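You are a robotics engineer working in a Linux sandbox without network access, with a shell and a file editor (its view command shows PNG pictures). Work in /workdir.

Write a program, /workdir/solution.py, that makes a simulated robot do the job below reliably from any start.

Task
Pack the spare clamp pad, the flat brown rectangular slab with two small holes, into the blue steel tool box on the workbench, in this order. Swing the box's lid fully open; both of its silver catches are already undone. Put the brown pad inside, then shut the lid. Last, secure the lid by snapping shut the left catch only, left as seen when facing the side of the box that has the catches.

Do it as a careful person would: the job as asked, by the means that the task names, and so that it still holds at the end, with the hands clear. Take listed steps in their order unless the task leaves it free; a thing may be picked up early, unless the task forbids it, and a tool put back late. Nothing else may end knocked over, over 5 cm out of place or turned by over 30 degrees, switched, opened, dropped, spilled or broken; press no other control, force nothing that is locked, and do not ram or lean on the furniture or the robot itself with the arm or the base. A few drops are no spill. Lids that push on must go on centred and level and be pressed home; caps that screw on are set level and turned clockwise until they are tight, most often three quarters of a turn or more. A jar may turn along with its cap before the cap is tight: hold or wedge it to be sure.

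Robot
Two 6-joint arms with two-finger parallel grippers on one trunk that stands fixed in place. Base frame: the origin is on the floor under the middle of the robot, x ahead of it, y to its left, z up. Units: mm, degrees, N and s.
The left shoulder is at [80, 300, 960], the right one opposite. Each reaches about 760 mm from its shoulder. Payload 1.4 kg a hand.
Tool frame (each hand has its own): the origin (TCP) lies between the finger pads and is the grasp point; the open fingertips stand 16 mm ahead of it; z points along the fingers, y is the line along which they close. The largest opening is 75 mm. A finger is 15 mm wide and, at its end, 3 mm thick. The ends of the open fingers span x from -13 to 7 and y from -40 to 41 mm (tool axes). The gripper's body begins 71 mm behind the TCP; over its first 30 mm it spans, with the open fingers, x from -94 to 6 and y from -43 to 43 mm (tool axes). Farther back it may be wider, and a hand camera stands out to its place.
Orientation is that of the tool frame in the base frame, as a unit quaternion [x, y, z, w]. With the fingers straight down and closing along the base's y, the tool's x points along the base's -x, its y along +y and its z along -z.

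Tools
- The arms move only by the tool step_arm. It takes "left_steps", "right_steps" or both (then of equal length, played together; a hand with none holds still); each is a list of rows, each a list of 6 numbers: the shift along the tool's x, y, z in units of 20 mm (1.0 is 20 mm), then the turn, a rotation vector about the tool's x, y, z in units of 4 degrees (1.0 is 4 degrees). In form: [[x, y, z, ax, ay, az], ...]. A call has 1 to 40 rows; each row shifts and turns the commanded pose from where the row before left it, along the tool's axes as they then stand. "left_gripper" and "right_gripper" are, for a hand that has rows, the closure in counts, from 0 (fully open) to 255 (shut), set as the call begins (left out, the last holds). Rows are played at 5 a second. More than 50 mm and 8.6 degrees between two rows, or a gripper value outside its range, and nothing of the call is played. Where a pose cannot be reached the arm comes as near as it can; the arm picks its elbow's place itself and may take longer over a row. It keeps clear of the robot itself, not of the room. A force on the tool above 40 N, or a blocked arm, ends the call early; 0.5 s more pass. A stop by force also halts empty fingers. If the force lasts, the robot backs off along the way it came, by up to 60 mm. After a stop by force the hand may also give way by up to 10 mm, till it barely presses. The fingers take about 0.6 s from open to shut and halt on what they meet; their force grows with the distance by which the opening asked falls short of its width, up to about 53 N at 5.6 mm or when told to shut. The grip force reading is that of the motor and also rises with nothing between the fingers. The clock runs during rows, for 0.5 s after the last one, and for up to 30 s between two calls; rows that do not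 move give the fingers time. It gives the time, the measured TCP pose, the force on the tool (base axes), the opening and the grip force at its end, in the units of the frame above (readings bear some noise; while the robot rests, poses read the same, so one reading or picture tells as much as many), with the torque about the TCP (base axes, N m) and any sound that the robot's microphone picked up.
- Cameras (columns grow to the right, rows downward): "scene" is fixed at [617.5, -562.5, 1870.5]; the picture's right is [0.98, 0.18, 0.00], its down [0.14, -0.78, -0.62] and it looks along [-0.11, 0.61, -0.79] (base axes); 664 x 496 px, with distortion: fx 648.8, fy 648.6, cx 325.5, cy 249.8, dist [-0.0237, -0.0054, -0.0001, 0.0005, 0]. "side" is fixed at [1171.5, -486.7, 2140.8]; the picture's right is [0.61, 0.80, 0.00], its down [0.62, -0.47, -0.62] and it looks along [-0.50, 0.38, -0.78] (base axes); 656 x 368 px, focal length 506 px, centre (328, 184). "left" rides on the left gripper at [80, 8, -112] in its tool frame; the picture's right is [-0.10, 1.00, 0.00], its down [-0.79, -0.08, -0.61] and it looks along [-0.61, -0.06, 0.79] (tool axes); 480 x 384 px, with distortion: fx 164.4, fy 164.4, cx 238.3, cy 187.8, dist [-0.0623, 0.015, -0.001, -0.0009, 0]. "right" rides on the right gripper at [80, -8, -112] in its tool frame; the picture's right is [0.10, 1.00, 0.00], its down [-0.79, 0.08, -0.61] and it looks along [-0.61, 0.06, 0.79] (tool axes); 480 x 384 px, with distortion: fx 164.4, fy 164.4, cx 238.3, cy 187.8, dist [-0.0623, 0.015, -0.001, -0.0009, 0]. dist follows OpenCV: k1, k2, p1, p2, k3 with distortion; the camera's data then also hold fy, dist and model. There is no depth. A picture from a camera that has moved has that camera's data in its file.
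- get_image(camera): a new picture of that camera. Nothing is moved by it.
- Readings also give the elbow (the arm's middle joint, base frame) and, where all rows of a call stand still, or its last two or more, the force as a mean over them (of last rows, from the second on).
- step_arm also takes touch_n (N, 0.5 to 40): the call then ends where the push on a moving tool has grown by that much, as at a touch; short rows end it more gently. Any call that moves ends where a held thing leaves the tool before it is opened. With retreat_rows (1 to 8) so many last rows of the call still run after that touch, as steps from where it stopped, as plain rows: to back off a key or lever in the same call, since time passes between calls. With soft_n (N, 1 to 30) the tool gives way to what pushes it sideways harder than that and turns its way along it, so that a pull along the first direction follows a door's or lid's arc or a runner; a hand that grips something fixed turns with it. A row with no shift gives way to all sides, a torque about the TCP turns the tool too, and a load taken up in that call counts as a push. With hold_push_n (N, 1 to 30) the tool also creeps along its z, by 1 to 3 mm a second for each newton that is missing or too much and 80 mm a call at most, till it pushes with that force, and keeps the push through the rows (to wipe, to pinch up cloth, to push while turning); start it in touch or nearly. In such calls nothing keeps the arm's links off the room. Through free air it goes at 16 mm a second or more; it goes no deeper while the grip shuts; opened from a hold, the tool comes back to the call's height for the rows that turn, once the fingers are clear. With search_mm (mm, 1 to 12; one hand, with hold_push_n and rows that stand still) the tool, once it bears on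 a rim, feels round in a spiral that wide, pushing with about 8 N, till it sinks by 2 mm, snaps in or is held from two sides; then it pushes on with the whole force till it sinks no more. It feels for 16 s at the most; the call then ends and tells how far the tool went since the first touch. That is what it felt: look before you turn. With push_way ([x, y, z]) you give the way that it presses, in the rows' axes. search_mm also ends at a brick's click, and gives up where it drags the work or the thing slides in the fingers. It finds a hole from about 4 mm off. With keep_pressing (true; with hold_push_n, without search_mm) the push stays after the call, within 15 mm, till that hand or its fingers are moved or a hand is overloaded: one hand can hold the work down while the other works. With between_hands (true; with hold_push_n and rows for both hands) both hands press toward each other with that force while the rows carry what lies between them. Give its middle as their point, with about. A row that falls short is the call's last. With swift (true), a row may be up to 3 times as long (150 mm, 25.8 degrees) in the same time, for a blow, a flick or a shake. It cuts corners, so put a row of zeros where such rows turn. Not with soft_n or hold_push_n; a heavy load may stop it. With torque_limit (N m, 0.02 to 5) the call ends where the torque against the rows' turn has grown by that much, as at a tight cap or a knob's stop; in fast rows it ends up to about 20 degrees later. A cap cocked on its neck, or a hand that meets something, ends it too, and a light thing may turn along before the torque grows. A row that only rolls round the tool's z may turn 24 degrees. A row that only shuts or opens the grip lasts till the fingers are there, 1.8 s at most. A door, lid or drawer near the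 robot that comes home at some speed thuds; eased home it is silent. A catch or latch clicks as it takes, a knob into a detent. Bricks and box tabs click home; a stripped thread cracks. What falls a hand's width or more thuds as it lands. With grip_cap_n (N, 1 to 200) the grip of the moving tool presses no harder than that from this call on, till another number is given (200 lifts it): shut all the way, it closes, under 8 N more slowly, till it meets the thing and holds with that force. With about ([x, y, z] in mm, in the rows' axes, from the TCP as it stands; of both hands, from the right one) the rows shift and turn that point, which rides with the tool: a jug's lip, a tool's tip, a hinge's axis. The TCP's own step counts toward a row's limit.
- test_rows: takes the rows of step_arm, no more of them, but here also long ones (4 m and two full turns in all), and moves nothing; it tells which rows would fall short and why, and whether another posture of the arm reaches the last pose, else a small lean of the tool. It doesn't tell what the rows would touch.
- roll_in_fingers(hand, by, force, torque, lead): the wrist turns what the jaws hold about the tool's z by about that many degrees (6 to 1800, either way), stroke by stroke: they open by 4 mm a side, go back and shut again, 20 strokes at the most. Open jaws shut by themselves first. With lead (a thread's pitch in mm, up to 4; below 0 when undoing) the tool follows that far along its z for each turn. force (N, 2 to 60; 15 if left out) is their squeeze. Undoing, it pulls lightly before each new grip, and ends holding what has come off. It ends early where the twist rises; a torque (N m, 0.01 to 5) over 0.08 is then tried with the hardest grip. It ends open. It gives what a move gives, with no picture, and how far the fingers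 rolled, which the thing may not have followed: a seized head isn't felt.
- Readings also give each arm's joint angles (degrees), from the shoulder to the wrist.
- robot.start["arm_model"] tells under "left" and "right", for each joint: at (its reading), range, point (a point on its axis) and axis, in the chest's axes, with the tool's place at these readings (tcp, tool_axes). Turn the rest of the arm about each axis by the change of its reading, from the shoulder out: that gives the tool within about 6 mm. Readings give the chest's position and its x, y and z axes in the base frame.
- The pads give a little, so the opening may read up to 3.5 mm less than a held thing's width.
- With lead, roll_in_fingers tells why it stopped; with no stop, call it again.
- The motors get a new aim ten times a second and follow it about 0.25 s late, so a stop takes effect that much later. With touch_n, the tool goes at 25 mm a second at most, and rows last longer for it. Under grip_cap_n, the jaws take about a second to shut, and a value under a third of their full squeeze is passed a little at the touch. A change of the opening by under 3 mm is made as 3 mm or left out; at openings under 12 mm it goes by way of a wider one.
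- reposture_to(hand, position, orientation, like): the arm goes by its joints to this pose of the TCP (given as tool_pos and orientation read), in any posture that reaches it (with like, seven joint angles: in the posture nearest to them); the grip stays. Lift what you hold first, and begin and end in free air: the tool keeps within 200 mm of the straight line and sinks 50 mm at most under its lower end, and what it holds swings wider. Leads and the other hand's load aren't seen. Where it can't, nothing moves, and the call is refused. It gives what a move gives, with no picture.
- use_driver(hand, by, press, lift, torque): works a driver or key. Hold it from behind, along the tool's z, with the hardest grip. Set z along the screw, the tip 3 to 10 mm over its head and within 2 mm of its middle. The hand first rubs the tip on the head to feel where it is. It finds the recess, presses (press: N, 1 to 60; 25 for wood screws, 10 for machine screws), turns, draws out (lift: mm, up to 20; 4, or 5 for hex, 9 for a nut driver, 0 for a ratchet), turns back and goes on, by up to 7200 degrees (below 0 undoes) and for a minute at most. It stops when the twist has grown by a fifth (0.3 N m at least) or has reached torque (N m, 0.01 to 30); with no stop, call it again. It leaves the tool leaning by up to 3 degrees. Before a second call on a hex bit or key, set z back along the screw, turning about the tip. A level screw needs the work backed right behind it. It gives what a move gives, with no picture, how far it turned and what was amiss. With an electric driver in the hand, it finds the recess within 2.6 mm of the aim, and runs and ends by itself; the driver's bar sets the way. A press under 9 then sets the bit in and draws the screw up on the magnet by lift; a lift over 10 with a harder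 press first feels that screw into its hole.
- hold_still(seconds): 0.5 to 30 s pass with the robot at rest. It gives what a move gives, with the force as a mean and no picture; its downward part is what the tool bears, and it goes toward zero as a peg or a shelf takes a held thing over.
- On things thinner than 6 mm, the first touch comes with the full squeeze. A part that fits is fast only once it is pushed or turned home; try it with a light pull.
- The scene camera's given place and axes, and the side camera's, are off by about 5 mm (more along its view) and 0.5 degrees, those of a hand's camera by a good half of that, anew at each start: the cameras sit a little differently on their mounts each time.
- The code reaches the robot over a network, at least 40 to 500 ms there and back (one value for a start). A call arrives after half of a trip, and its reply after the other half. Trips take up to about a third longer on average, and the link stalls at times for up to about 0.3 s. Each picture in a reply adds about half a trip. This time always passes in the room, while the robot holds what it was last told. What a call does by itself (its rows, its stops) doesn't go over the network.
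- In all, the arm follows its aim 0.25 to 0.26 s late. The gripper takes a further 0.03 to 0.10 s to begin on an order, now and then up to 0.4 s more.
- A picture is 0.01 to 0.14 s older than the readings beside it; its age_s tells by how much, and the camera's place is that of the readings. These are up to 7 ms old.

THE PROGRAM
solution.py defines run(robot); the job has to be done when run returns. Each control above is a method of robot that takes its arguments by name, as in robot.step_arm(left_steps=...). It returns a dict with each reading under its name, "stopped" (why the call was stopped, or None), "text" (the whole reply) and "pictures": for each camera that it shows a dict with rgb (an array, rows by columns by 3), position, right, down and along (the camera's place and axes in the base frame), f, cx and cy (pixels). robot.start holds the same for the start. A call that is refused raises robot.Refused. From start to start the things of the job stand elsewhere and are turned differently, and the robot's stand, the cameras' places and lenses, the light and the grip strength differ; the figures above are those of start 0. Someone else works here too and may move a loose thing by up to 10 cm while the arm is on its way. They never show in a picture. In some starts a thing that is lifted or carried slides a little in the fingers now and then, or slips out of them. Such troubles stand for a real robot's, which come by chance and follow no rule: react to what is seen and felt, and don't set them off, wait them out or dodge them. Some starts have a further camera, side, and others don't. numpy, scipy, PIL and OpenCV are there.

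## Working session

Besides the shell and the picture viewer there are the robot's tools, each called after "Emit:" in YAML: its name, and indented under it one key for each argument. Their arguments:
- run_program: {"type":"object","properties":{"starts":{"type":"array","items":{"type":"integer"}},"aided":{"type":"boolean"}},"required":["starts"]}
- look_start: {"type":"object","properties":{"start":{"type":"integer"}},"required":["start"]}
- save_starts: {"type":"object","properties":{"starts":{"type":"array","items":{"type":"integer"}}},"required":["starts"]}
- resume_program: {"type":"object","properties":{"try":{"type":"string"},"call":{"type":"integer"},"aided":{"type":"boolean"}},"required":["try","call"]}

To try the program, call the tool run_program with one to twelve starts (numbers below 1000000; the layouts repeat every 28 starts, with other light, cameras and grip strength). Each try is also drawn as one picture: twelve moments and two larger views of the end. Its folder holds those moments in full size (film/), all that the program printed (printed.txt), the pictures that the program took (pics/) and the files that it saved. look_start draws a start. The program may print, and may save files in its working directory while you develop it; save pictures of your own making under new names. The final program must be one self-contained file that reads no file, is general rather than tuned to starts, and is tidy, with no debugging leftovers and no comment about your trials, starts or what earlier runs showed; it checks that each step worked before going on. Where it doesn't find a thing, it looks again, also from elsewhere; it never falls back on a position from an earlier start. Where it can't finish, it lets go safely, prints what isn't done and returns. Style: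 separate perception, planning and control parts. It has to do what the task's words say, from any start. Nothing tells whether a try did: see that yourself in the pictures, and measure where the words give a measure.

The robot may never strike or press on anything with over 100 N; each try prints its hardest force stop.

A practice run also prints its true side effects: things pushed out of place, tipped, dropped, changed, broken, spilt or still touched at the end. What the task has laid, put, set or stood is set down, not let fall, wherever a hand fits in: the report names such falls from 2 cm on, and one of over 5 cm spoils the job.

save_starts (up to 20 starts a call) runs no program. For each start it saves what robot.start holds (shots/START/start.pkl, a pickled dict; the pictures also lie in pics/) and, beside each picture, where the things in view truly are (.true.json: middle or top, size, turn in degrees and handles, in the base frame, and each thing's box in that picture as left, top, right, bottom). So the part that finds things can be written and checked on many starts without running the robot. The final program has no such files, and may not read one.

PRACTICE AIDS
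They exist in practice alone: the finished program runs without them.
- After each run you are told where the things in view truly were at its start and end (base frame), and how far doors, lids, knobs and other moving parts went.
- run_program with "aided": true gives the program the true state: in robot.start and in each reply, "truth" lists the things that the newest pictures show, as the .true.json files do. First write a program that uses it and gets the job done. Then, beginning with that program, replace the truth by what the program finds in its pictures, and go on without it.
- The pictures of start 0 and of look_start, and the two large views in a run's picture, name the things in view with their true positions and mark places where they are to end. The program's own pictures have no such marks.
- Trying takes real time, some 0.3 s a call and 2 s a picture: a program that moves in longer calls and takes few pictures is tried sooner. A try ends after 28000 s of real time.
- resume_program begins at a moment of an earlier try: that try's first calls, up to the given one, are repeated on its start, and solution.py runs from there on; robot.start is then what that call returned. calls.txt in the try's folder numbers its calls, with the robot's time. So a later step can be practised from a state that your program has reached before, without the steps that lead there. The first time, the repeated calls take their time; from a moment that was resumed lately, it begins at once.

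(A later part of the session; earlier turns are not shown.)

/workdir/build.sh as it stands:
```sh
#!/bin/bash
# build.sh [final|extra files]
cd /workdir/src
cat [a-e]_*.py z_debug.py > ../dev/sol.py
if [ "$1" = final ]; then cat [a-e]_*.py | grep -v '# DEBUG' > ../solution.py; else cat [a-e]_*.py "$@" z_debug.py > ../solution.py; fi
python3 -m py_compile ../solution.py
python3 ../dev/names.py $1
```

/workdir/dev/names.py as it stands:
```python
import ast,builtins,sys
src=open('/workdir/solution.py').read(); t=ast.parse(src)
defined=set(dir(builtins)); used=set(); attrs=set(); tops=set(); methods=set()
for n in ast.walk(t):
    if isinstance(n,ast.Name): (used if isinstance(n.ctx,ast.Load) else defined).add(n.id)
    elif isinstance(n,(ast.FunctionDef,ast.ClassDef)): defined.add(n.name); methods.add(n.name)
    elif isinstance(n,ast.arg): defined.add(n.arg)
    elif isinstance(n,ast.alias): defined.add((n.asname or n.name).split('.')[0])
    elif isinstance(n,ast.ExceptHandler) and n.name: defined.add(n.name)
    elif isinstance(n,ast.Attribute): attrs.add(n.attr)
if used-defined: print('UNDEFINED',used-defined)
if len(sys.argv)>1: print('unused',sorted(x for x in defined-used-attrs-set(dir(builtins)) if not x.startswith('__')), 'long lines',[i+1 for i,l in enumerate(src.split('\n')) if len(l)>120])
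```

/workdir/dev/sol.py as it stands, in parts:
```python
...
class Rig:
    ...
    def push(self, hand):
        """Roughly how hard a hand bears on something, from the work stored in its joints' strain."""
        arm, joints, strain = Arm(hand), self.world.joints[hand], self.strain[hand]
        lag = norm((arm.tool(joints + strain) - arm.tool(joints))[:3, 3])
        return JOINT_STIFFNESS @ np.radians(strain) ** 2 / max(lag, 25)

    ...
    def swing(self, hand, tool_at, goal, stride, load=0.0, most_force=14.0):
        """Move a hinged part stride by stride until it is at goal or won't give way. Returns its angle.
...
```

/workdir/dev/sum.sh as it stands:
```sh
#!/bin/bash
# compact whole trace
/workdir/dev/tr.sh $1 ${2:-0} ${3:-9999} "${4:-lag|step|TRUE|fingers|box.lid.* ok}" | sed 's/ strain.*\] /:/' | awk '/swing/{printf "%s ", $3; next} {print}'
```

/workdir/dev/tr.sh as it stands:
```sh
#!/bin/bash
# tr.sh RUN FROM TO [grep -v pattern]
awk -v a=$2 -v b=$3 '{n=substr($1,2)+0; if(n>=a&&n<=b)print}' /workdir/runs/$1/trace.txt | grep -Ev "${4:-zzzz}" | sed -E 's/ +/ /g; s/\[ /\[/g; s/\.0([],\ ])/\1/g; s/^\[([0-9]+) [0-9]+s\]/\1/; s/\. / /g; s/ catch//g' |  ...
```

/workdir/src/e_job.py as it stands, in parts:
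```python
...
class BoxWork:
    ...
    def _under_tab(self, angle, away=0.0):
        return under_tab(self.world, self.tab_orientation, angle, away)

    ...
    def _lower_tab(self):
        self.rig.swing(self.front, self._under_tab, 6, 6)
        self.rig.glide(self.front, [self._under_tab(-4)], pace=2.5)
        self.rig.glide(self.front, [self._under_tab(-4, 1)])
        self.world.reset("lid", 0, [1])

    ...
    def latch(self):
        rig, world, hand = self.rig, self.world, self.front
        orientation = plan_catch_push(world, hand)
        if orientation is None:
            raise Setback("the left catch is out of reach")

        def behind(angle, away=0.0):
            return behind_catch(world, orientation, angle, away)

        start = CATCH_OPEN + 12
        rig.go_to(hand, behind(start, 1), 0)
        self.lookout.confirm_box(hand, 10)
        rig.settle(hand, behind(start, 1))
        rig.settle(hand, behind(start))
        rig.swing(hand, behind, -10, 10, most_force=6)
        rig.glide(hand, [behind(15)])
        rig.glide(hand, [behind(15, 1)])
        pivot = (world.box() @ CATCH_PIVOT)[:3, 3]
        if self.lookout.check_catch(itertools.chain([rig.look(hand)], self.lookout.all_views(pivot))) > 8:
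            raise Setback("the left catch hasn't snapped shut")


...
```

```bash
cd /workdir && cat src/b_perception.py
```

```text
# ======================================================================================
# Perception: pictures, colours and edges
# ======================================================================================

GAMMA = 2.2


class View:
    """One picture with its lens."""

    def __init__(self, camera, picture, gains):
        self.camera = camera
        rgb = (picture["rgb"] * gains).astype(np.float32)
        self.colours = cv2.GaussianBlur(rgb, (0, 0), 0.8)
        self.linear = cv2.GaussianBlur((rgb / 255) ** GAMMA, (0, 0), 0.6)
        self.size = np.array(rgb.shape[1::-1])
        axes = np.column_stack([picture["right"], picture["down"], picture["along"]])
        self.given_pose = make_pose(Rotation.from_matrix(axes), picture["position"])
        self.focal = np.array([picture["f"], picture.get("fy", picture["f"])], float)
        self.centre = np.array([picture["cx"], picture["cy"]], float)
        self.dist = np.array(picture.get("dist", np.zeros(5)), float)
        self.hidden = np.zeros(rgb.shape[:2], np.uint8)

    def project(self, points):
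        """Pixels of points given in the camera's frame."""
        x, y = np.moveaxis(points[..., :2] / np.maximum(points[..., 2:], 1.0), -1, 0)
        r2 = np.minimum(x * x + y * y, 0.5 * np.square(self.size / self.focal).sum())
        k1, k2, p1, p2, k3 = self.dist
        radial = 1 + r2 * (k1 + r2 * (k2 + r2 * k3))
        a, b = np.clip(x, -3, 3), np.clip(y, -3, 3)
        return np.stack([x * radial + 2 * p1 * a * b + p2 * (r2 + 2 * a * a),
                         y * radial + 2 * p2 * a * b + p1 * (r2 + 2 * b * b)], -1) * self.focal + self.centre

    def rays(self, pixels):
        """Directions in the camera's frame of a list of pixels."""
        matrix = np.array([[self.focal[0], 0, self.centre[0]], [0, self.focal[1], self.centre[1]], [0, 0, 1]])
        flat = cv2.undistortPoints(np.array(pixels, float).reshape(-1, 1, 2), matrix, self.dist).reshape(-1, 2)
        return np.c_[flat, np.ones(len(flat))]

    def shows(self, points, border=4):
        """Whether points in the camera's frame fall in the picture where no arm hides it."""
        pixels = self.project(points)
        inside = (points[..., 2] > 15) & (pixels >= border).all(-1) & (pixels < self.size - border).all(-1)
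        u, v = np.moveaxis(np.clip(pixels, 0, self.size - 1).round().astype(int), -1, 0)
        return inside & (self.hidden[v, u] == 0)

    def hide(self, points, margin):
        hull = cv2.convexHull(np.clip(self.project(points), -4000, 4000).astype(np.int32))
        cv2.fillConvexPoly(self.hidden, hull, 1)
        cv2.polylines(self.hidden, [hull], True, 1, 2 * margin + 1)


def sample(image, pixels):
    return cv2.remap(image, pixels.astype(np.float32), None, cv2.INTER_LINEAR, borderMode=cv2.BORDER_REPLICATE)


def warmth(colour):
    return (colour[..., 0] - colour[..., 2]) / (colour[..., 0] + colour[..., 2] + 20)


def white_balance(rgb):
    """Gains that make the floor grey: apart from blue paint, it is the coolest thing in the room."""
    colours = cv2.resize(rgb, None, fx=0.25, fy=0.25, interpolation=cv2.INTER_AREA).reshape(-1, 3).astype(float)
    colours = colours[(warmth(colours) > -0.16) & (colours.min(1) > 70) & (colours.max(1) < 240)]
    if len(colours) < 200:
        return np.ones(3)
    floor = colours[np.argsort(warmth(colours))[len(colours) // 12:len(colours) // 4]]
    return 1 / np.median(floor / floor.mean(1, keepdims=True), 0)


def blue(colour):
    return ramp(-warmth(colour), 0.08, 0.18)


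def darker(inside, outside):
    return ramp((outside.sum(-1) + 15) / (inside.sum(-1) + 15), 1.15, 1.4)


def box_outline(inside, outside):
    """Seen at a glancing angle, the paint mirrors the bench and looks dark grey rather than blue."""
    paint = np.maximum(blue(inside), ramp(warmth(inside), 0.04, 0) * darker(inside, outside))
    return paint * ramp(warmth(outside) - warmth(inside), 0.06, 0.14) * ramp(warmth(outside), -0.24, -0.16)


def box_crease(inside, outside):
    return blue(inside) * blue(outside)


def pad_outline(inside, outside):
    return ramp(warmth(inside), 0.0, 0.05) * np.maximum(darker(inside, outside), blue(outside))


def finger_outline(inside, outside):
    return ramp(inside.max(-1), 105, 85) * darker(inside, outside)


def find_edges(view, pixels, normals, reach, judge):
    """Search along each normal for the strongest edge whose colours suit the judge."""
    steps = np.arange(-reach - 5, reach + 5.01, 0.5)
    lines = pixels[:, None] + steps[:, None] * normals[:, None]
    sideways = (normals[:, ::-1] * [1, -1])[:, None]
    linear = sum(sample(view.linear, lines + k * sideways) for k in (-1.5, 0, 1.5)) / 3
    colour = 255 * linear ** (1 / GAMMA)

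    def at(profile, offset):
        return profile[:, 10 + offset:len(steps) - 10 + offset]

    slope = norm(at(linear, 1) - at(linear, -1))
    suits = np.maximum(judge(at(colour, -6), at(colour, 7)), judge(at(colour, -10), at(colour, 7)))
    peak = (slope[:, 1:-1] >= slope[:, :-2]) & (slope[:, 1:-1] > slope[:, 2:])
    score = (norm(at(colour, 3) - at(colour, -3)) * suits * (suits > 0.4))[:, 1:-1] * peak
    rows, best = np.arange(len(pixels)), score.argmax(1)
    a, b, c = (slope[rows, best + k] for k in range(3))
    found = score[rows, best] > 8
    offset = steps[11 + best] + 0.25 * (a - c) / np.minimum(a - 2 * b + c, -1e-9)
    return pixels + normals * np.where(found, offset, 0)[:, None], found


def spread_along(view, to_camera, curve, outward, spacing):
    """Evenly spaced visible points of a curve, with their outward normals in the picture."""
    points = apply(to_camera, curve)
    pixels = view.project(points)
    tangents = np.gradient(pixels, axis=0)
    lengths = norm(tangents) + 1e-9
    normals = tangents[:, ::-1] * [1, -1] / lengths[:, None]
    beyond = view.project(apply(to_camera, curve + outward)) - pixels
    normals *= np.where((beyond * normals).sum(1) < 0, -1, 1)[:, None]
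    shown = np.flatnonzero(view.shows(points))
    kept = shown[np.unique(np.cumsum(lengths[shown]) // spacing, return_index=True)[1]]
    return curve[kept], normals[kept]


# ======================================================================================
# Perception: what is known of the arms, the cameras and the things
# ======================================================================================

class World:
    """A Gaussian belief that every picture refines by fitting the shapes' edges.

    It covers the errors of the arms' readings and of the cameras' places as well as the
    poses of the things, so the hands come to know where they truly are.
    """

    SPREADS = {
        **{hand + part: spread for hand in SIDES for part, spread in [
            (" joints", [0.6, 0.6, 0.7, 2.5, 2.5, 3]), (" base", [7, 6, 5, 0.4, 0.6, 0.05]),
            (" mount", [2, 2, 3.5, 0.3, 0.3, 0.3])]},
        "scene mount": [4, 4, 12, 0.5, 0.5, 0.5], "side mount": [4, 4, 12, 0.5, 0.5, 0.5],
        "shake": [0.8, 0.8, 0.8, 0.15, 0.15, 0.15],
        "bench": [8], "box": [15, 15, 4, 4], "lid": [0.01], "pad": [10, 10, 0.1, 0.1, 0.1, 6]}

    def __init__(self):
        ends = np.cumsum([len(spread) for spread in self.SPREADS.values()])
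        self.index = {name: np.arange(end - len(spread), end)
                      for (name, spread), end in zip(self.SPREADS.items(), ends)}
        self.mean = np.zeros(ends[-1])
        self.mean[self.index["bench"]] = BENCH_HEIGHT
        self.cov = np.diag(np.concatenate(list(self.SPREADS.values())) ** 2)
        self.joints, self.opening = {}, {}
        self.catch = CATCH_OPEN
        self.pad_anchor = None
        self.pad_holder = None

    def get(self, name, state=None):
        return (self.mean if state is None else state)[self.index[name]]

    def reset(self, name, value, spread=None):
        index = self.index[name]
        self.mean[index] = value
        self.cov[index, :] = self.cov[:, index] = 0
        self.cov[index, index] = np.square(self.SPREADS[name] if spread is None else spread)

    def loosen(self, name, spread):
        self.cov[self.index[name], self.index[name]] += np.square(spread)

    def snapshot(self):
        return self.mean.copy(), self.cov.copy(), self.pad_anchor, self.pad_holder

    def restore(self, snapshot):
        self.mean[:], self.cov[:], self.pad_anchor, self.pad_holder = snapshot

    def place_pad(self, pose, holder=None, spread=None):
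        """Start anew on the pad, which lies at this pose or rides there in the holder's fingers."""
        self.pad_holder = holder
        self.pad_anchor = inv(self.tool(holder) if holder else shift(0, 0, self.bench())) @ pose
        self.reset("pad", 0, spread)

    def arm(self, hand, state=None):
        return Arm(hand, self.get(hand + " joints", state), self.get(hand + " base", state))

    def tool(self, hand, state=None):
        return self.arm(hand, state).tool(self.joints[hand])

    def camera(self, view, state=None):
        name = view.camera
        rough = self.tool(name, state) @ camera_mount(name) if name in SIDES else view.given_pose
        shake = self.get("shake", state) * (1 if name in SIDES else 0.1)
        return rough @ twist(self.get(name + " mount", state) + shake)

    def bench(self, state=None):
        return self.get("bench", state)[0]

    def box(self, state=None):
        return box_pose(*self.get("box", state), self.bench(state))

    def box_is_propped(self):
        return self.get("box")[3] > PROPPED_TILT / 2

    def lid_angle(self, state=None):
        return self.get("lid", state)[0]

    def lid(self, state=None):
        return lid_frame(self.box(state), self.lid_angle(state))

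    def pad(self, state=None):
        support = self.tool(self.pad_holder, state) if self.pad_holder else shift(0, 0, self.bench(state))
        return support @ self.pad_anchor @ twist(self.get("pad", state))

    def load(self, hand):
        return self.pad_anchor @ twist(self.get("pad")) if self.pad_holder == hand else None

    def balls(self, hand):
        return arm_balls(self.arm(hand), self.joints[hand], self.opening[hand])

    def catch_blocks(self):
        """The parts of the left catch, then those of the right one."""
        frames = catch_frame(self.box(), self.catch), catch_frame(self.box() @ MIRROR, CATCH_OPEN)
        return [part.at(frame) for frame in frames for part in CATCH_PARTS]

    def unobstructed(self, eye, points):
        """Whether no part of the box stands between the eye and each point."""
        box, lid = self.box(), self.lid()
        blocks = [wall.at(box) for wall in WALLS] + [part.at(lid) for part in (LID, TAB, HANDLE)]
        rays = points - eye
        first = np.min([block.entry(eye, rays) for block in blocks + self.catch_blocks()], 0)
        return (1 - first) * norm(rays) < 1

    def hide_arms(self, view):
        """Mark the parts of a picture that the arms cover."""
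        to_camera = inv(self.camera(view))
        ring = np.array([(np.cos(a), np.sin(a), 0) for a in np.arange(8) * np.pi / 4] + [(0, 0, 1), (0, 0, -1)])
        for hand in SIDES:
            if hand == view.camera:
                mount = to_camera @ self.tool(hand)
                finger = np.vstack([FINGER_BACK, FINGER_BLADE, [(9, 24, -62), (-70, 0, -62), (-70, 24, -66)]])
                for side in (-1, 1):
                    view.hide(apply(mount, (finger + [0, self.opening[hand] / 2, 0]) * [1, side, 1]), 3)
                view.hide(apply(mount, Block((-90, -44, -90), (6, 44, -60)).corners()), 3)
                view.hide(apply(mount, Block((-60, -30, -160), (-25, 30, -90)).corners()), 3)
            else:
                centres, radii = self.balls(hand)
                for centre, radius in zip(apply(to_camera, centres), radii):
                    if centre[Z] > radius + 5:
                        view.hide(centre + radius * ring, 1)

    def _to_camera(self, view, part, state):
        if part == "fingers":
            return inv(camera_mount(view.camera) @ twist(self.get(view.camera + " mount", state)))
        return inv(self.camera(view, state)) @ {"box": self.box, "lid": self.lid, "pad": self.pad}[part](state)

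    def _curves(self, view, part, to_camera):
        """The part's edges that face the camera, each with its outward direction and its judge."""
        if part == "fingers":
            opening = self.opening[view.camera]
            for side, (knots, out) in itertools.product((-1, 1), ((FINGER_BACK, 1), (FINGER_BLADE, -1))):
                if out > 0 or opening > 25:
                    curve = np.vstack([np.linspace(a, b, 8, endpoint=False) for a, b in zip(knots, knots[1:])])
                    yield (curve + [0, opening / 2, 0]) * [1, side, 1], [0, side * out, 0], finger_outline
            return
        shut = self.lid_angle() < 1
        block = {"box": BODY, "lid": LID, "pad": PAD}[part]
        eye = inv(to_camera)[:3, 3]
        for ends, normals in block.edges():
            facing = (normals @ (eye - ends[0]) > 0).sum()
            seam = part != "pad" and (ends[:, Z] == BODY.high[Z]).all()
            if facing == 0 or (facing == 2 and part == "pad") or (seam and (shut or (ends[:, Y] > 0).all())):
                continue
            judge = pad_outline if part == "pad" else box_outline if facing == 1 else box_crease
            yield np.linspace(ends[0], ends[1], 200)[3:-3], normals.sum(0), judge

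    def _match(self, view, part, reach):
        """Points on the part's edges with their normals, the edges found for them, and whether found."""
        to_camera = self._to_camera(view, part, self.mean)
        camera = self.camera(view)
        groups = {}
        for curve, outward, judge in self._curves(view, part, to_camera):
            if judge is not box_crease or reach <= 4:
                spacing = 5 if part in ("box", "lid") else 3
                groups.setdefault(judge, []).append(spread_along(view, to_camera, curve, outward, spacing))
        matches = [(np.zeros((0, 3)), np.zeros((0, 2)), np.zeros((0, 2)), np.zeros(0, bool))]
        for judge, pieces in groups.items():
            points, normals = map(np.concatenate, zip(*pieces))
            if part != "fingers" and len(points):
                keep = self.unobstructed(camera[:3, 3], apply(camera @ to_camera, points))
                if judge is box_outline:
                    beside = view.rays(view.project(apply(to_camera, points)) + 4 * normals) @ camera[:3, :3].T
                    for block in BODY.at(self.box()), LID.at(self.lid()), TAB.at(self.lid()):
                        keep &= np.isinf(block.entry(camera[:3, 3], beside))
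                points, normals = points[keep], normals[keep]
            if len(points):
                edges, found = find_edges(view, view.project(apply(to_camera, points)), normals, reach, judge)
                keep = found | (judge is not box_crease)
                matches.append((points[keep], normals[keep], edges[keep], found[keep]))
        return [np.concatenate(column) for column in zip(*matches)]

    def _misses(self, view, matches, state):
        return [((view.project(apply(self._to_camera(view, part, state), points)) - edges) * normals).sum(1)
                for part, (points, normals, edges, _) in matches.items()]

    def fit(self, view, parts, reach=8, needed=0.5):
        """Refine the belief from one picture and return the share of the edges that agree with it.

        Where too few agree, the belief is left as it was and the result is 0.
        """
        self.reset("shake", 0)
        before, information = self.mean.copy(), inv(self.cov)
        names = [name for name in self.index if name.split()[0] in (view.camera, self.pad_holder) or " " not in name]
        free = np.concatenate([self.index[name] for name in names])
        for pixels in [r for r in (40, 26, 16, 10, 6) if r <= reach] + [4, 3]:
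            matches = {part: self._match(view, part, pixels) for part in parts}
            found = np.concatenate([match[3] for match in matches.values()])
            origin = self.mean.copy()
            miss = np.concatenate(self._misses(view, matches, origin))
            jacobian = np.zeros((len(miss), len(origin)))
            for i in free:
                nudged = origin + 1e-3 * (np.arange(len(origin)) == i)
                jacobian[:, i] = (np.concatenate(self._misses(view, matches, nudged)) - miss) / 1e-3
            for scale in pixels / np.array([1, 1.5, 2, 3, 4, 5]):
                left = miss + jacobian @ (self.mean - origin)
                weight = found / (1 + (left / scale) ** 2) ** 2 / max(scale, 1) ** 2
                hessian = information + jacobian.T @ (jacobian * weight[:, None])
                gradient = jacobian.T @ (weight * left) + information @ (self.mean - before)
                self.mean = self.mean - np.linalg.solve(hessian, gradient)
        by_part = [match[3] & (np.abs(miss) < 1.2)
                   for match, miss in zip(matches.values(), self._misses(view, matches, self.mean))]
        agree = np.concatenate(by_part)
        surprise = (self.mean - before) @ information @ (self.mean - before)
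        good = (agree.sum() >= max(14, needed * len(agree)) and surprise < 70 and -2 < self.lid_angle() < LID_OPEN + 3
                and all(part.sum() >= 0.6 * needed * len(part) - 4 for part in by_part))
        trace("fit", self, view, parts, matches, agree, surprise, good)  # DEBUG
        if good:
            self.cov = inv(hessian)
        else:
            self.mean = before
        return agree.mean() if good else 0.0

    def best_of(self, trial, options):
        """Make a trial for each option on the belief as it stands; keep the best outcome and return its score."""
        kept = best = self.snapshot()
        top = 0.0
        for option in options:
            score = trial(option)
            if score > top:
                top, best = score, self.snapshot()
            self.restore(kept)
        self.restore(best)
        return top


# ======================================================================================
# Perception: finding things without a good guess
# ======================================================================================

def best_overlap(eye, rays, evidence, candidates):
    """Index and overlap of the list of blocks whose silhouette best covers the evidence on the rays."""
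    scores = []
    for blocks in candidates:
        covered = np.isfinite(np.min([block.entry(eye, rays) for block in blocks], 0))
        scores.append((evidence * covered).sum() / (np.maximum(evidence, covered).sum() + 1))
    return int(np.argmax(scores)), max(scores)


def deep_blue(view):
    """Mask of the picture's strongly blue parts."""
    mask = (warmth(view.colours) < -0.11) & (view.colours[..., 2] > 1.12 * view.colours[..., 1])
    return cv2.morphologyEx(mask.astype(np.uint8), cv2.MORPH_OPEN, np.ones((3, 3)))


def pixel_grid(view, low, high, step):
    """Pixels between two corners that no arm covers."""
    low, high = np.clip(low, 0, view.size).astype(int), np.clip(high, 0, view.size).astype(int)
    u, v = combinations(np.arange(low[0], high[0], step), np.arange(low[1], high[1], step))
    free = view.hidden[v, u] == 0
    return u[free], v[free]


def find_box(world, view, tilt):
    """Search a picture for the box, with its lid as last known, and put it into the belief. 0 if it isn't found."""
    _, labels, stats, centres = cv2.connectedComponentsWithStats(deep_blue(view))
    camera = world.camera(view)
    eye = camera[:3, 3]
    for label in 1 + np.argsort(-stats[1:, cv2.CC_STAT_AREA])[:3]:
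        left, top, width, height, area = stats[label]
        ray = camera[:3, :3] @ view.rays([centres[label]])[0]
        u, v = pixel_grid(view, (left - 25, top - 25), (left + width + 25, top + height + 25), 2 + width // 60)
        if area < 800 or ray[Z] > -0.05 or len(u) == 0:
            continue
        rays, evidence = view.rays(np.c_[u, v]) @ camera[:3, :3].T, labels[v, u] == label
        guess = np.r_[(eye + ray * (world.bench() + 85 - eye[Z]) / ray[Z])[:2], world.get("box")[2]]
        for mm, turns in (35, range(-90, 90, 15)), (18, (-8, 0, 8)), (9, (-4, 0, 4)), (4, (-2, 0, 2)):
            options = guess + np.column_stack(combinations((-mm, 0, mm), (-mm, 0, mm), turns))
            poses = box_pose(*options.T, tilt, world.bench())
            shapes = [[BODY.at(pose), LID.at(lid_frame(pose, world.lid_angle()))] for pose in poses]
            best, overlap = best_overlap(eye, rays, evidence, shapes)
            guess = options[best]
        kept = world.snapshot()
        world.reset("box", np.r_[guess, tilt], [15, 15, 4, 0.5 if tilt else 0.1])
        score = overlap > 0.55 and world.fit(view, ("box", "lid"), reach=10, needed=0.55)
        if score:
            return score
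        world.restore(kept)
    return 0.0


def calibrate_hand(world, view, reach):
    """Fit a hand's camera to its own fingers, and the arm to the box."""
    view.hidden[:] = 0
    world.fit(view, ("fingers",), reach=6, needed=0.3)
    world.hide_arms(view)
    return world.fit(view, ("box", "lid"), reach)


def catches_in_front(world, view):
    """Whether the shut box has its catches where the belief has them, judged by the long side in view."""
    box = inv(world.camera(view)) @ world.box()
    if abs(inv(box)[Y, 3]) < 250:
        return True
    front_in_view = inv(box)[Y, 3] < 0
    box = box if front_in_view else box @ turn(Z, 180)
    along, out = combinations(np.linspace(12, 56, 12), (-10, -20))
    fin = np.column_stack([np.full(len(out), -10), out, along])
    points = np.vstack([apply(catch_frame(frame, CATCH_OPEN), fin) for frame in (box, box @ MIRROR)])
    shown = view.shows(points)
    silver = warmth(sample(view.colours, view.project(points)[None]))[0] > -0.13
    trace("silver", silver[shown].mean())  # DEBUG
    return (silver[shown].sum() > 0.3 * shown.sum()) == front_in_view


def find_box_either_way(world, view, tilt):
    """Find the shut box when it isn't known which of its sides has the catches."""
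    def trial(yaw):
        world.reset("box", [0, 0, yaw, 0])
        score = find_box(world, view, tilt)
        return score and score * catches_in_front(world, view)

    return world.best_of(trial, (0, 180))


def measure_lid(world, view):
    """The lid's angle from the blue silhouette, or None where the picture doesn't show it."""
    camera, box = world.camera(view), world.box()
    angles = np.arange(0, 106, 4.0)
    swept = np.vstack([LID.at(frame).corners() for frame in lid_frame(box, angles)] + [BODY.at(box).corners()])
    pixels = view.project(apply(inv(camera), swept))
    u, v = pixel_grid(view, pixels.min(0), pixels.max(0), 3)
    if len(u) < 200:
        return None
    best, overlap = best_overlap(camera[:3, 3], view.rays(np.c_[u, v]) @ camera[:3, :3].T, deep_blue(view)[v, u],
                                 [[BODY.at(box), LID.at(frame)] for frame in lid_frame(box, angles)])
    return angles[best] if overlap > 0.6 else None


def refit_box(world, view, reach):
    """Refine the box from a picture; a propped box may have come down since. 0 if it isn't as believed."""
    def trial(come_down):
        if come_down:
            world.reset("box", world.get("box") * [1, 1, 1, 0], [6, 6, 2, 0.1])
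            world.loosen("lid", [4 * (world.lid_angle() > 1)])
        return world.fit(view, ("box", "lid"), 2 * reach if come_down else reach)

    return world.best_of(trial, {False, world.box_is_propped()})


def track_box(world, view):
    """Follow the box and its lid, which may both have moved, in a new picture. 0 if they aren't seen."""
    def trial(anew):
        angle = measure_lid(world, view)
        world.reset("lid", world.lid_angle() if angle is None else angle, [4])
        world.loosen("box", [4, 4, 1.5, 0])
        return 0.95 * find_box(world, view, 0) if anew else refit_box(world, view, 10)

    return world.best_of(trial, (False, True))


def measure_catch(world, view, box):
    """A catch's angle from where its silver shows against the blue wall, or None if it isn't seen."""
    camera = world.camera(view)
    eye = camera[:3, 3]
    sweep = Block((-70, -27, -25), (22, 0, 64), box @ CATCH_PIVOT)
    pixels = view.project(apply(inv(camera), sweep.corners()))
    u, v = pixel_grid(view, pixels.min(0), pixels.max(0), 1)
    if len(u) < 100:
        return None
    rays = view.rays(np.c_[u, v]) @ camera[:3, :3].T
    keep = np.isfinite(sweep.entry(eye, rays)) & np.isfinite(SHUT_BOX.grown(-3).at(box).entry(eye, rays))
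    if keep.sum() < 100:
        return None
    colours = view.colours[v[keep], u[keep]]
    silver = ramp(warmth(colours) - np.percentile(warmth(colours), 30), 0.08, 0.25)
    angles = np.arange(-6, 92, 2.0)
    best, overlap = best_overlap(eye, rays[keep], silver,
                                 [[part.at(frame) for part in CATCH_PARTS] for frame in catch_frame(box, angles)])
    trace("catch", view.camera, angles[best], overlap, keep.sum())  # DEBUG
    return angles[best] if overlap > 0.35 else None


def wood(colour):
    """How far a colour is that of the bench, in light or shade; the pad's brown is such a colour too."""
    return ramp(warmth(colour), 0.04, 0.08) * ramp(warmth(colour), 0.34, 0.28) * (colour[..., 0] > colour[..., 1])


class ClutterMap:
    """Where pictures have shown something other than bare wood at the bench's height."""

    CELL, CORNER, SHAPE = 5.0, np.array([200.0, -800.0]), np.array([200, 320])

    def __init__(self):
        self.seen, self.bare = np.zeros((2, *self.SHAPE), bool)

    def add(self, world, view):
        x, y = np.indices(self.SHAPE) * self.CELL + self.CORNER[:, None, None]
        camera, ground = world.camera(view), np.stack([x, y, np.full(x.shape, world.bench())], -1)
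        points = apply(inv(camera), ground)
        seen = view.shows(points, 1) & world.unobstructed(camera[:3, 3], ground)
        self.seen |= seen
        self.bare |= seen & (wood(sample(view.colours, view.project(points))) > 0.3)

    def share_under(self, pads):
        """How much of the bench under and beside each pad pose is taken."""
        x, y = combinations(np.linspace(-66, 66, 12), np.linspace(-50, 50, 9))
        cells = (apply(pads, np.c_[x, y, 0 * x])[..., :2] - self.CORNER) / self.CELL
        i, j = np.moveaxis(np.clip(cells.round().astype(int), 0, self.SHAPE - 1), -1, 0)
        return (self.seen & ~self.bare)[i, j].mean(-1)


def pad_evidence(view, pixels, seen, in_box):
    """Maps of how much each place looks like the pad's inside, its outline and its surroundings."""
    colours = sample(view.colours, pixels)
    if in_box:
        pad = ramp(warmth(colours), -0.04, 0.04)
        ground = 1 - pad
    else:
        wooden, light = seen * wood(colours), colours.mean(-1)
        shade = light / (cv2.dilate((light * wooden).astype(np.float32), np.ones((41, 41))) + 1)
        pad = wooden * ramp(shade, 0.76, 0.64) * ramp(shade, 0.14, 0.28)
        ground = wooden * ramp(shade, 0.55, 0.7)
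    step = cv2.morphologyEx(np.log(view.colours + 12), cv2.MORPH_GRADIENT, np.ones((3, 3))).max(-1)
    sharp = cv2.dilate(ramp(sample(step, pixels), 0.1, 0.25) * seen, np.ones((5, 5)))
    return [(seen * evidence).astype(np.float32) for evidence in (2 * pad - 1, 2 * sharp - 1, ground - pad)]


def find_pad(world, view, centre, span, height=0.0):
    """Search the level square around centre for the pad lying flat, and put it into the belief."""
    cell = 3.0
    camera = world.camera(view)
    ticks = np.arange(-span, span + 1, cell)
    x, y = np.meshgrid(centre[X] + ticks, centre[Y] + ticks)
    ground = np.stack([x, y, np.full(x.shape, world.bench() + height + 12)], -1)
    points = apply(inv(camera), ground)
    seen = view.shows(points, 1) & world.unobstructed(camera[:3, 3], ground)
    if height:
        seen &= INSIDE.at(world.box()).distance(ground) == 0
    maps = pad_evidence(view, view.project(points), seen, in_box=height > 0)
    dx, dy = np.meshgrid(*[np.arange(-30, 31) * cell] * 2)
    yaws, scores = np.arange(0, 180, 7.5), []
    for yaw in yaws:
        gap = PAD.at(turn(Z, yaw)).distance(np.stack([dx, dy, 0 * dx], -1))
        zones = gap == 0, (gap > 0) & (gap < 4), (gap > 6) & (gap < 18)
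        scores.append(sum(cv2.filter2D(evidence, -1, zone / zone.sum() / 3, borderType=cv2.BORDER_CONSTANT)
                          for evidence, zone in zip(maps, zones)))
    scores = np.array(scores)
    kept = world.snapshot()
    for _ in range(5):
        k, i, j = np.unravel_index(scores.argmax(), scores.shape)
        trace("pad candidate", view.camera, x[i, j], y[i, j], yaws[k], scores[k, i, j])  # DEBUG
        if scores[k, i, j] < 0.33:
            break
        world.place_pad(shift(x[i, j], y[i, j], world.bench() + height + PAD.high[Z]) @ turn(Z, yaws[k]))
        if world.fit(view, ("pad",), reach=10 if view.camera in SIDES else 6, needed=0.65):
            return True
        scores[:, np.hypot(x - x[i, j], y - y[i, j]) < 20] = 0
    world.restore(kept)
    return False
```

```bash
cd /workdir && ls runs | tail -5; dev/sum.sh 016_start27 0 9999 'lag|step|TRUE|fingers' | cut -c1-220
```

```text
014_start6
015_start4
016_start25
016_start27
016_start4
0 STEP find the tool box
3 fit scene box+lid 150/150 chi 0.26 ok box [610.3 145.3 -0 -0 ] lid -0.00 bench 897.48
3 silver 0.79
3 fit scene box+lid 144/144 chi 0.25 ok box [610.2 145.5 180 0 ] lid -0.00 bench 897.51
3 silver 0.79
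3 fit scene box+lid 110/119 chi 2.06 ok box [608.7 141 -0.1 5.2] lid -0.00 bench 893.75
3 silver 0.56
3 fit scene box+lid 103/128 chi 0.22 ok box [609.1 148.7 180 5.3] lid 0.00 bench 900.40
3 silver 1.00
3 scores 1.00 0.92
4 fit left box+lid 125/127 chi 2.58 ok box [605.5 143.9 0.1 -0 ] lid -0.00 bench 899.04
4 fit left box+lid 124/127 chi 16.96 ok box [604.6 123.8 0.1 4.7] lid -0.00 bench 903.58
4 scores 1.98 1.90
6 fit left box+lid 114/119 chi 2.98 ok box [604.2 143.3 0.1 -0 ] lid -0.00 bench 899.87
6 fit left box+lid 114/119 chi 23.52 ok box [603.9 129.1 -0.7 3.7] lid -0.00 bench 901.25
6 scores 2.94 2.86
7 fit right box+lid 75/77 chi 1.15 ok box [605 144 0.1 -0 ] lid -0.00 bench 899.88
7 fit right box+lid 68/78 chi 10.05 ok box [606.2 133.6 -0.6 3.1] lid -0.00 bench 894.07
7 scores 3.92 3.73
9 fit right box+lid 122/130 chi 4.23 ok box [603.2 144.6 0.2 -0 ] lid -0.00 bench 900.75
9 fit right box+lid 96/130 chi 7.67 ok box [604.3 137.3 -0.4 2.6] lid -0.00 bench 895.82
9 scores 4.85 4.47
9 pad candidate scene 560.20 -165.36 112.50 0.99
9 fit scene pad 57/57 chi 0.33 ok pad [561.5 -164.1 909.8 109.3 -0 -0 ]
9 STEP open the lid
11 fit right box+lid 86/88 chi 1.54 ok box [603.1 144.8 0.2 -0 ] lid -0.00 bench 900.63
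25.25:5.75 21 fit left box+lid 123/143 chi 2.99 ok box [601.3 145.4 0.3 -0 ] lid 22.95 bench 901.32
37.50:6.50 55.75:5.06 73.00:2.40 88.25:1.53 92.75:0.38 97.50:0.35 101.75:0.63 38 fit scene box+lid 196/203 chi 0.10 ok box [602.2 144.9 0.3 -0 ] lid 99.92 bench 901.21
38 fit scene box+lid 197/203 chi 7.08 ok box [602.3 147.2 0.4 -0 ] lid 99.88 bench 900.93
38 STEP put the pad inside
39 fit scene pad 57/57 chi 0.01 ok pad [561.5 -163.8 910.3 109.4 -0 -0 ]
39 stow costs [0 0 0 0 0 0 0 0 0 0.] [61 33 23 22 21 31 29 28 29 26.]
39 spots 468 194
39 MOVE nudge right [-73.7 -7 10.5 56 40 -180 ] pad [561.5 -163.8 910.3 109.4 -0 -0 ]
41 fit right pad 117/117 chi 1.64 ok pad [561.7 -164.8 910.3 110 0 -0 ]
44 fit right pad 161/161 chi 0.53 ok pad [561.8 -165.9 910.5 109.5 0 0 ]
56 fit right pad 15/124 chi 1.88 REJECTED pad [564.8 -163.5 910.6 110.4 0 0 ]
56 pad candidate right 1018.47 -26.73 112.50 0.65
56 fit right pad 15/33 chi 2.12 REJECTED pad [1025.6 -25.5 910.4 108.1 -0 -0 ]
56 pad candidate right 1018.47 -5.73 97.50 0.56
56 fit right pad 11/32 chi 1.95 REJECTED pad [1024.4 -12.9 910.3 99 0 -0 ]
56 pad candidate right 1036.47 -14.73 97.50 0.54
56 fit right pad 13/32 chi 0.28 REJECTED pad [1039.3 -15.8 910.5 96.1 0 -0 ]
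56 pad candidate right 1000.47 -17.73 127.50 0.54
56 fit right pad 8/35 chi 0.86 REJECTED pad [1004.2 -13.9 910.4 128.2 0 -0 ]
56 pad candidate right 1036.47 -35.73 105.00 0.51
56 fit right pad 14/32 chi 1.37 REJECTED pad [1037.1 -26.8 910.5 105.1 -0 -0 ]
56 pad candidate right 382.47 -74.73 0.00 0.00
57 fit scene pad 5/45 chi 0.06 REJECTED pad [562.6 -165.6 910.6 109.8 0 0 ]
57 pad candidate scene 535.47 -134.73 120.00 0.43
57 fit scene pad 26/26 chi 2.36 ok pad [541.2 -121.6 910.7 119.9 0 0 ]
57 MOVE stow left [0 0 8.5 -0 47 180 ] pad [541.2 -121.6 910.7 119.9 0 0 ]
61 fit left pad 113/114 chi 2.01 ok pad [542.2 -120.5 910.5 119.7 0 0 ]
64 fit left pad 121/121 chi 0.17 ok pad [542.2 -119.9 910.5 119.9 0 0 ]
68 fit left pad 88/88 chi 0.03 ok pad [536.6 -114.9 944.5 121 1.2 0 ] slid [-0.5 0 0.2 -0.1 0.3 0.1]
68 stowing 0.14 [10.3 -5.1 12.1 -179.6 0 0.1]
70 fit left pad 83/88 chi 0.04 ok pad [584.6 149.4 1122.8 -177.5 21 9.5] slid [-0.4 0.1 0.3 0 0.4 0.1]
70 stowing 0.08 [57.2 6.3 12 -176.7 0 0 ]
77 fit left pad 84/87 chi 1.14 ok pad [661.9 148.8 913.3 -176.8 0 0 ]
77 STEP shut the lid
79 fit left box+lid 83/90 chi 2.09 ok box [603.6 142.7 0.2 -0.1] lid 99.94 bench 901.70
87.75:1.91 70.50:0.80 53.00:0.17 34.25:0.55 20.75:0.76 90 fit right box+lid 164/178 chi 5.08 ok box [602.8 141.4 0.3 -0 ] lid 18.62 bench 901.84
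19.00:0.43 19.00:1.09 19.00:2.60 19.50:3.75 20.00:3.90 16.50:2.20 11.25:2.24 4.50:2.30 104 NOTE None ['heard: thud']
108 fit scene box+lid 149/149 chi 0.06 ok box [603.5 142.5 0.2 -0 ] lid 0.09 bench 901.86
108 fit scene box+lid 149/149 chi 0.05 ok box [603.6 142.5 0.2 -0 ] lid 0.03 bench 901.83
108 STEP snap the left
110 fit right box+lid 81/87 chi 1.48 ok box [603.1 142.3 0.2 -0 ] lid -0.00 bench 902.26
88.00:0.24 78.50:0.22 69.75:0.28 61.75:0.52 59.75:0.95 54.75:1.55 41.25:1.13 31.00:1.00 19.00:0.75 7.00:0.41 0.75:0.87 1.25:4.54 -7.25:5.53 -7.75:6.98 133 fit right box+lid 67/88 chi 1.34 ok box [603.1 145.4 0.2 -0 ] lid
133 right -6.00 0.33 6810
135 fit scene box+lid 148/148 chi 8.95 ok box [610.6 147.4 0.5 -0 ] lid 0.00 bench 902.35
135 scene -4.00 0.71 1269
135 STEP take the hands away
135 cpu 25.44
```

```bash
cd /workdir && dev/tr.sh 016_start27 96 108 'lag' | cut -c1-220; for r in 016_start4 016_start25; do echo $r; dev/sum.sh $r 0 9999 'lag|step|TRUE|fit|candidate|silver|scores' | cut -c1-260; done; cat runs/016_start27/printed.txt; ls runs/016_start27
```

```text
96 step right 5 [588.9 44.4 1104.4 -24.6 5.9 -90.8] F [-7.8 -6.5 -3.8] open 0.00
96 swing 19.50 strain [0.6 -0.6 -0.8 -3.6 0.5 -0.3] 3.75
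97 step right 4 [589.2 44.7 1105.5 -25.1 5.1 -90.4] F [-6 -5.4 -3.8] open 0.00
97 swing 20.00 strain [0.5 -0.6 -1.3 -3.6 0 -0.1] 3.90
98 step left 4 [421.6 95.8 1098.2 90.8 21.1 90.3] F [-0.6 2.5 0.7] open 39.60
99 step left 4 [421.8 95.9 1098.2 90.8 21.1 90.3] F [0.8 -0.3 0.2] open 57.60
100 step left 8 [370.6 91.3 1092.9 90.2 18.9 89.6] F [2.9 -2.4 0.4] open 57.60
101 step right 6 [589.6 38.1 1095 -24.7 4 -88.6] F [0.3 0.8 0.5] open 0.00
101 swing 16.50 strain [0.2 -0.7 -0.6 -2.4 -0.4 -0.2] 2.20
102 step right 6 [589.2 33 1077.1 -24.6 5.1 -89.9] F [0.4 -0.6 0.1] open 0.00
102 swing 11.25 strain [0.1 -0.5 -0.2 -2.9 -0.5 -0.2] 2.24
103 step right 6 [588.9 27.6 1054.5 -24.4 5.2 -90.1] F [-0.6 0.7 -0.5] open 0.00
103 swing 4.50 strain [0.3 -0.6 -0.6 -2.6 -0 -0.3] 2.30
104 NOTE None ['heard: thud']
104 step right 24 [587.6 22.6 1025.9 -24.8 4.6 -90.1] F [0 -0.4 1.1] open 0.00
105 step right 8 [559.3 -17.7 1014.9 -25.1 5.5 -90.7] F [4.7 2.2 -0.4] open 0.00
106 step left 25 [334.1 400.1 1097.3 -175.4 38 -177.3] F [0.3 -1.7 -0.8] open 57.60
107 step right 27 [338 -401.7 1101.3 -178.2 41.1 178.8] F [2.7 -2.1 3.3] open 0.00
108 fit scene box+lid 149/149 chi 0.06 ok box [603.5 142.5 0.2 -0 ] lid 0.09 bench 901.86
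108 fit scene box+lid 149/149 chi 0.05 ok box [603.6 142.5 0.2 -0 ] lid 0.03 bench 901.83
108 STEP snap the left
016_start4
0 STEP find the tool box
9 STEP open the lid
28.00:6.23 44.00:5.25 62.25:3.47 78.75:1.26 92.50:0.16 97.50:0.60 100.75:0.77 100.50:0.79 101.00:2.27 101.00:3.75 101.25:5.66 42 STEP put the pad inside
43 stow costs [0 0 0 0 0 0 0 0 0 0.] [84 152 180 181 183 92 178 179 180 181.]
43 MOVE stow left [-22 0 9 180 40 180.] pad [527.1 128.2 911.5 52.2 0 0 ]
52 stowing 0.01 [65.1 4.8 12 5.9 -0 0 ]
54 stowing 0.05 [52.8 1.1 12 4.3 -0 -0.1]
64 STEP shut the lid
88.00:2.17 70.00:0.58 52.75:0.22 33.50:1.20 20.00:1.59 17.50:1.37 17.75:2.99 18.75:2.92 19.00:3.35 19.25:3.60 13.50:3.18 4.75:3.80 96 STEP snap the left
93.75:1.85 82.75:1.19 81.75:2.55 79.75:4.74 66.50:2.93 61.00:3.98 45.75:2.54 38.25:3.52 24.75:1.67 11.75:1.11 1.50:0.28 1.25:4.46 -2.25:7.92 119 right -6.00 0.38 5430
119 STEP take the hands away
120 cpu 21.11
016_start25
0 STEP find the tool box
9 STEP open the lid
27.75:5.70 36.75:7.10 55.25:6.48 72.25:5.11 88.50:2.31 92.50:2.34 97.50:2.05 101.50:1.43 36 STEP put the pad inside
37 stow costs [8 8 8 8 8 15 15 15 15 15.] [71 76 99 106 61 86 78 82 90 42.]
37 spots 468 12
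37 MOVE relay right [0 0 9 180 40 180.] pad [653.8 -113.1 910.2 22.7 0 0 ]
55 MOVE stow left [-22 0 8.5 180 47 180 ] pad [559.9 -117.6 910.3 -15 0 0 ]
70 stowing 6.01 [5.9 -6.2 14.5 -20.5 -1.5 1.6]
72 stowing 7.98 [1.5 -17 16.3 -24.6 -3.6 1 ]
82 STEP shut the lid
87.50:1.94 70.25:0.76 51.75:0.32 32.25:0.53 21.00:1.32 18.25:0.39 18.25:1.34 18.50:2.90 19.00:3.51 19.50:4.30 16.75:3.54 9.75:2.95 6.25:2.99 114 STEP snap the left
90.50:0.74 82.50:0.96 79.25:2.02 71.25:1.99 64.00:2.31 53.00:2.06 38.50:1.36 27.00:0.87 15.75:0.43 6.50:0.55 4.75:3.73 4.25:12.09 135 right 0.00 0.42 4996
135 STEP take the hands away
136 cpu 23.15
Done.
calls.txt
film
film.png
fits.pkl
log.pkl
pics
printed.txt
solution.py
trace.txt
```

```bash
cd /workdir && python3 - <<'E'
p='src/e_job.py'; s=open(p).read()
s=s.replace("[self._under_tab(-4)], pace=2.5)","[self._under_tab(-4)], pace=1.6)")
s=s.replace("""        rig.swing(hand, behind, -10, 10, most_force=6)
""","""        rig.swing(hand, behind, 12, 10, most_force=7)
        rig.swing(hand, behind, -10, 6, most_force=rig.push(hand) + 2.5)
""")
open(p,'w').write(s)
E
./build.sh
```

```text
(no output)
```

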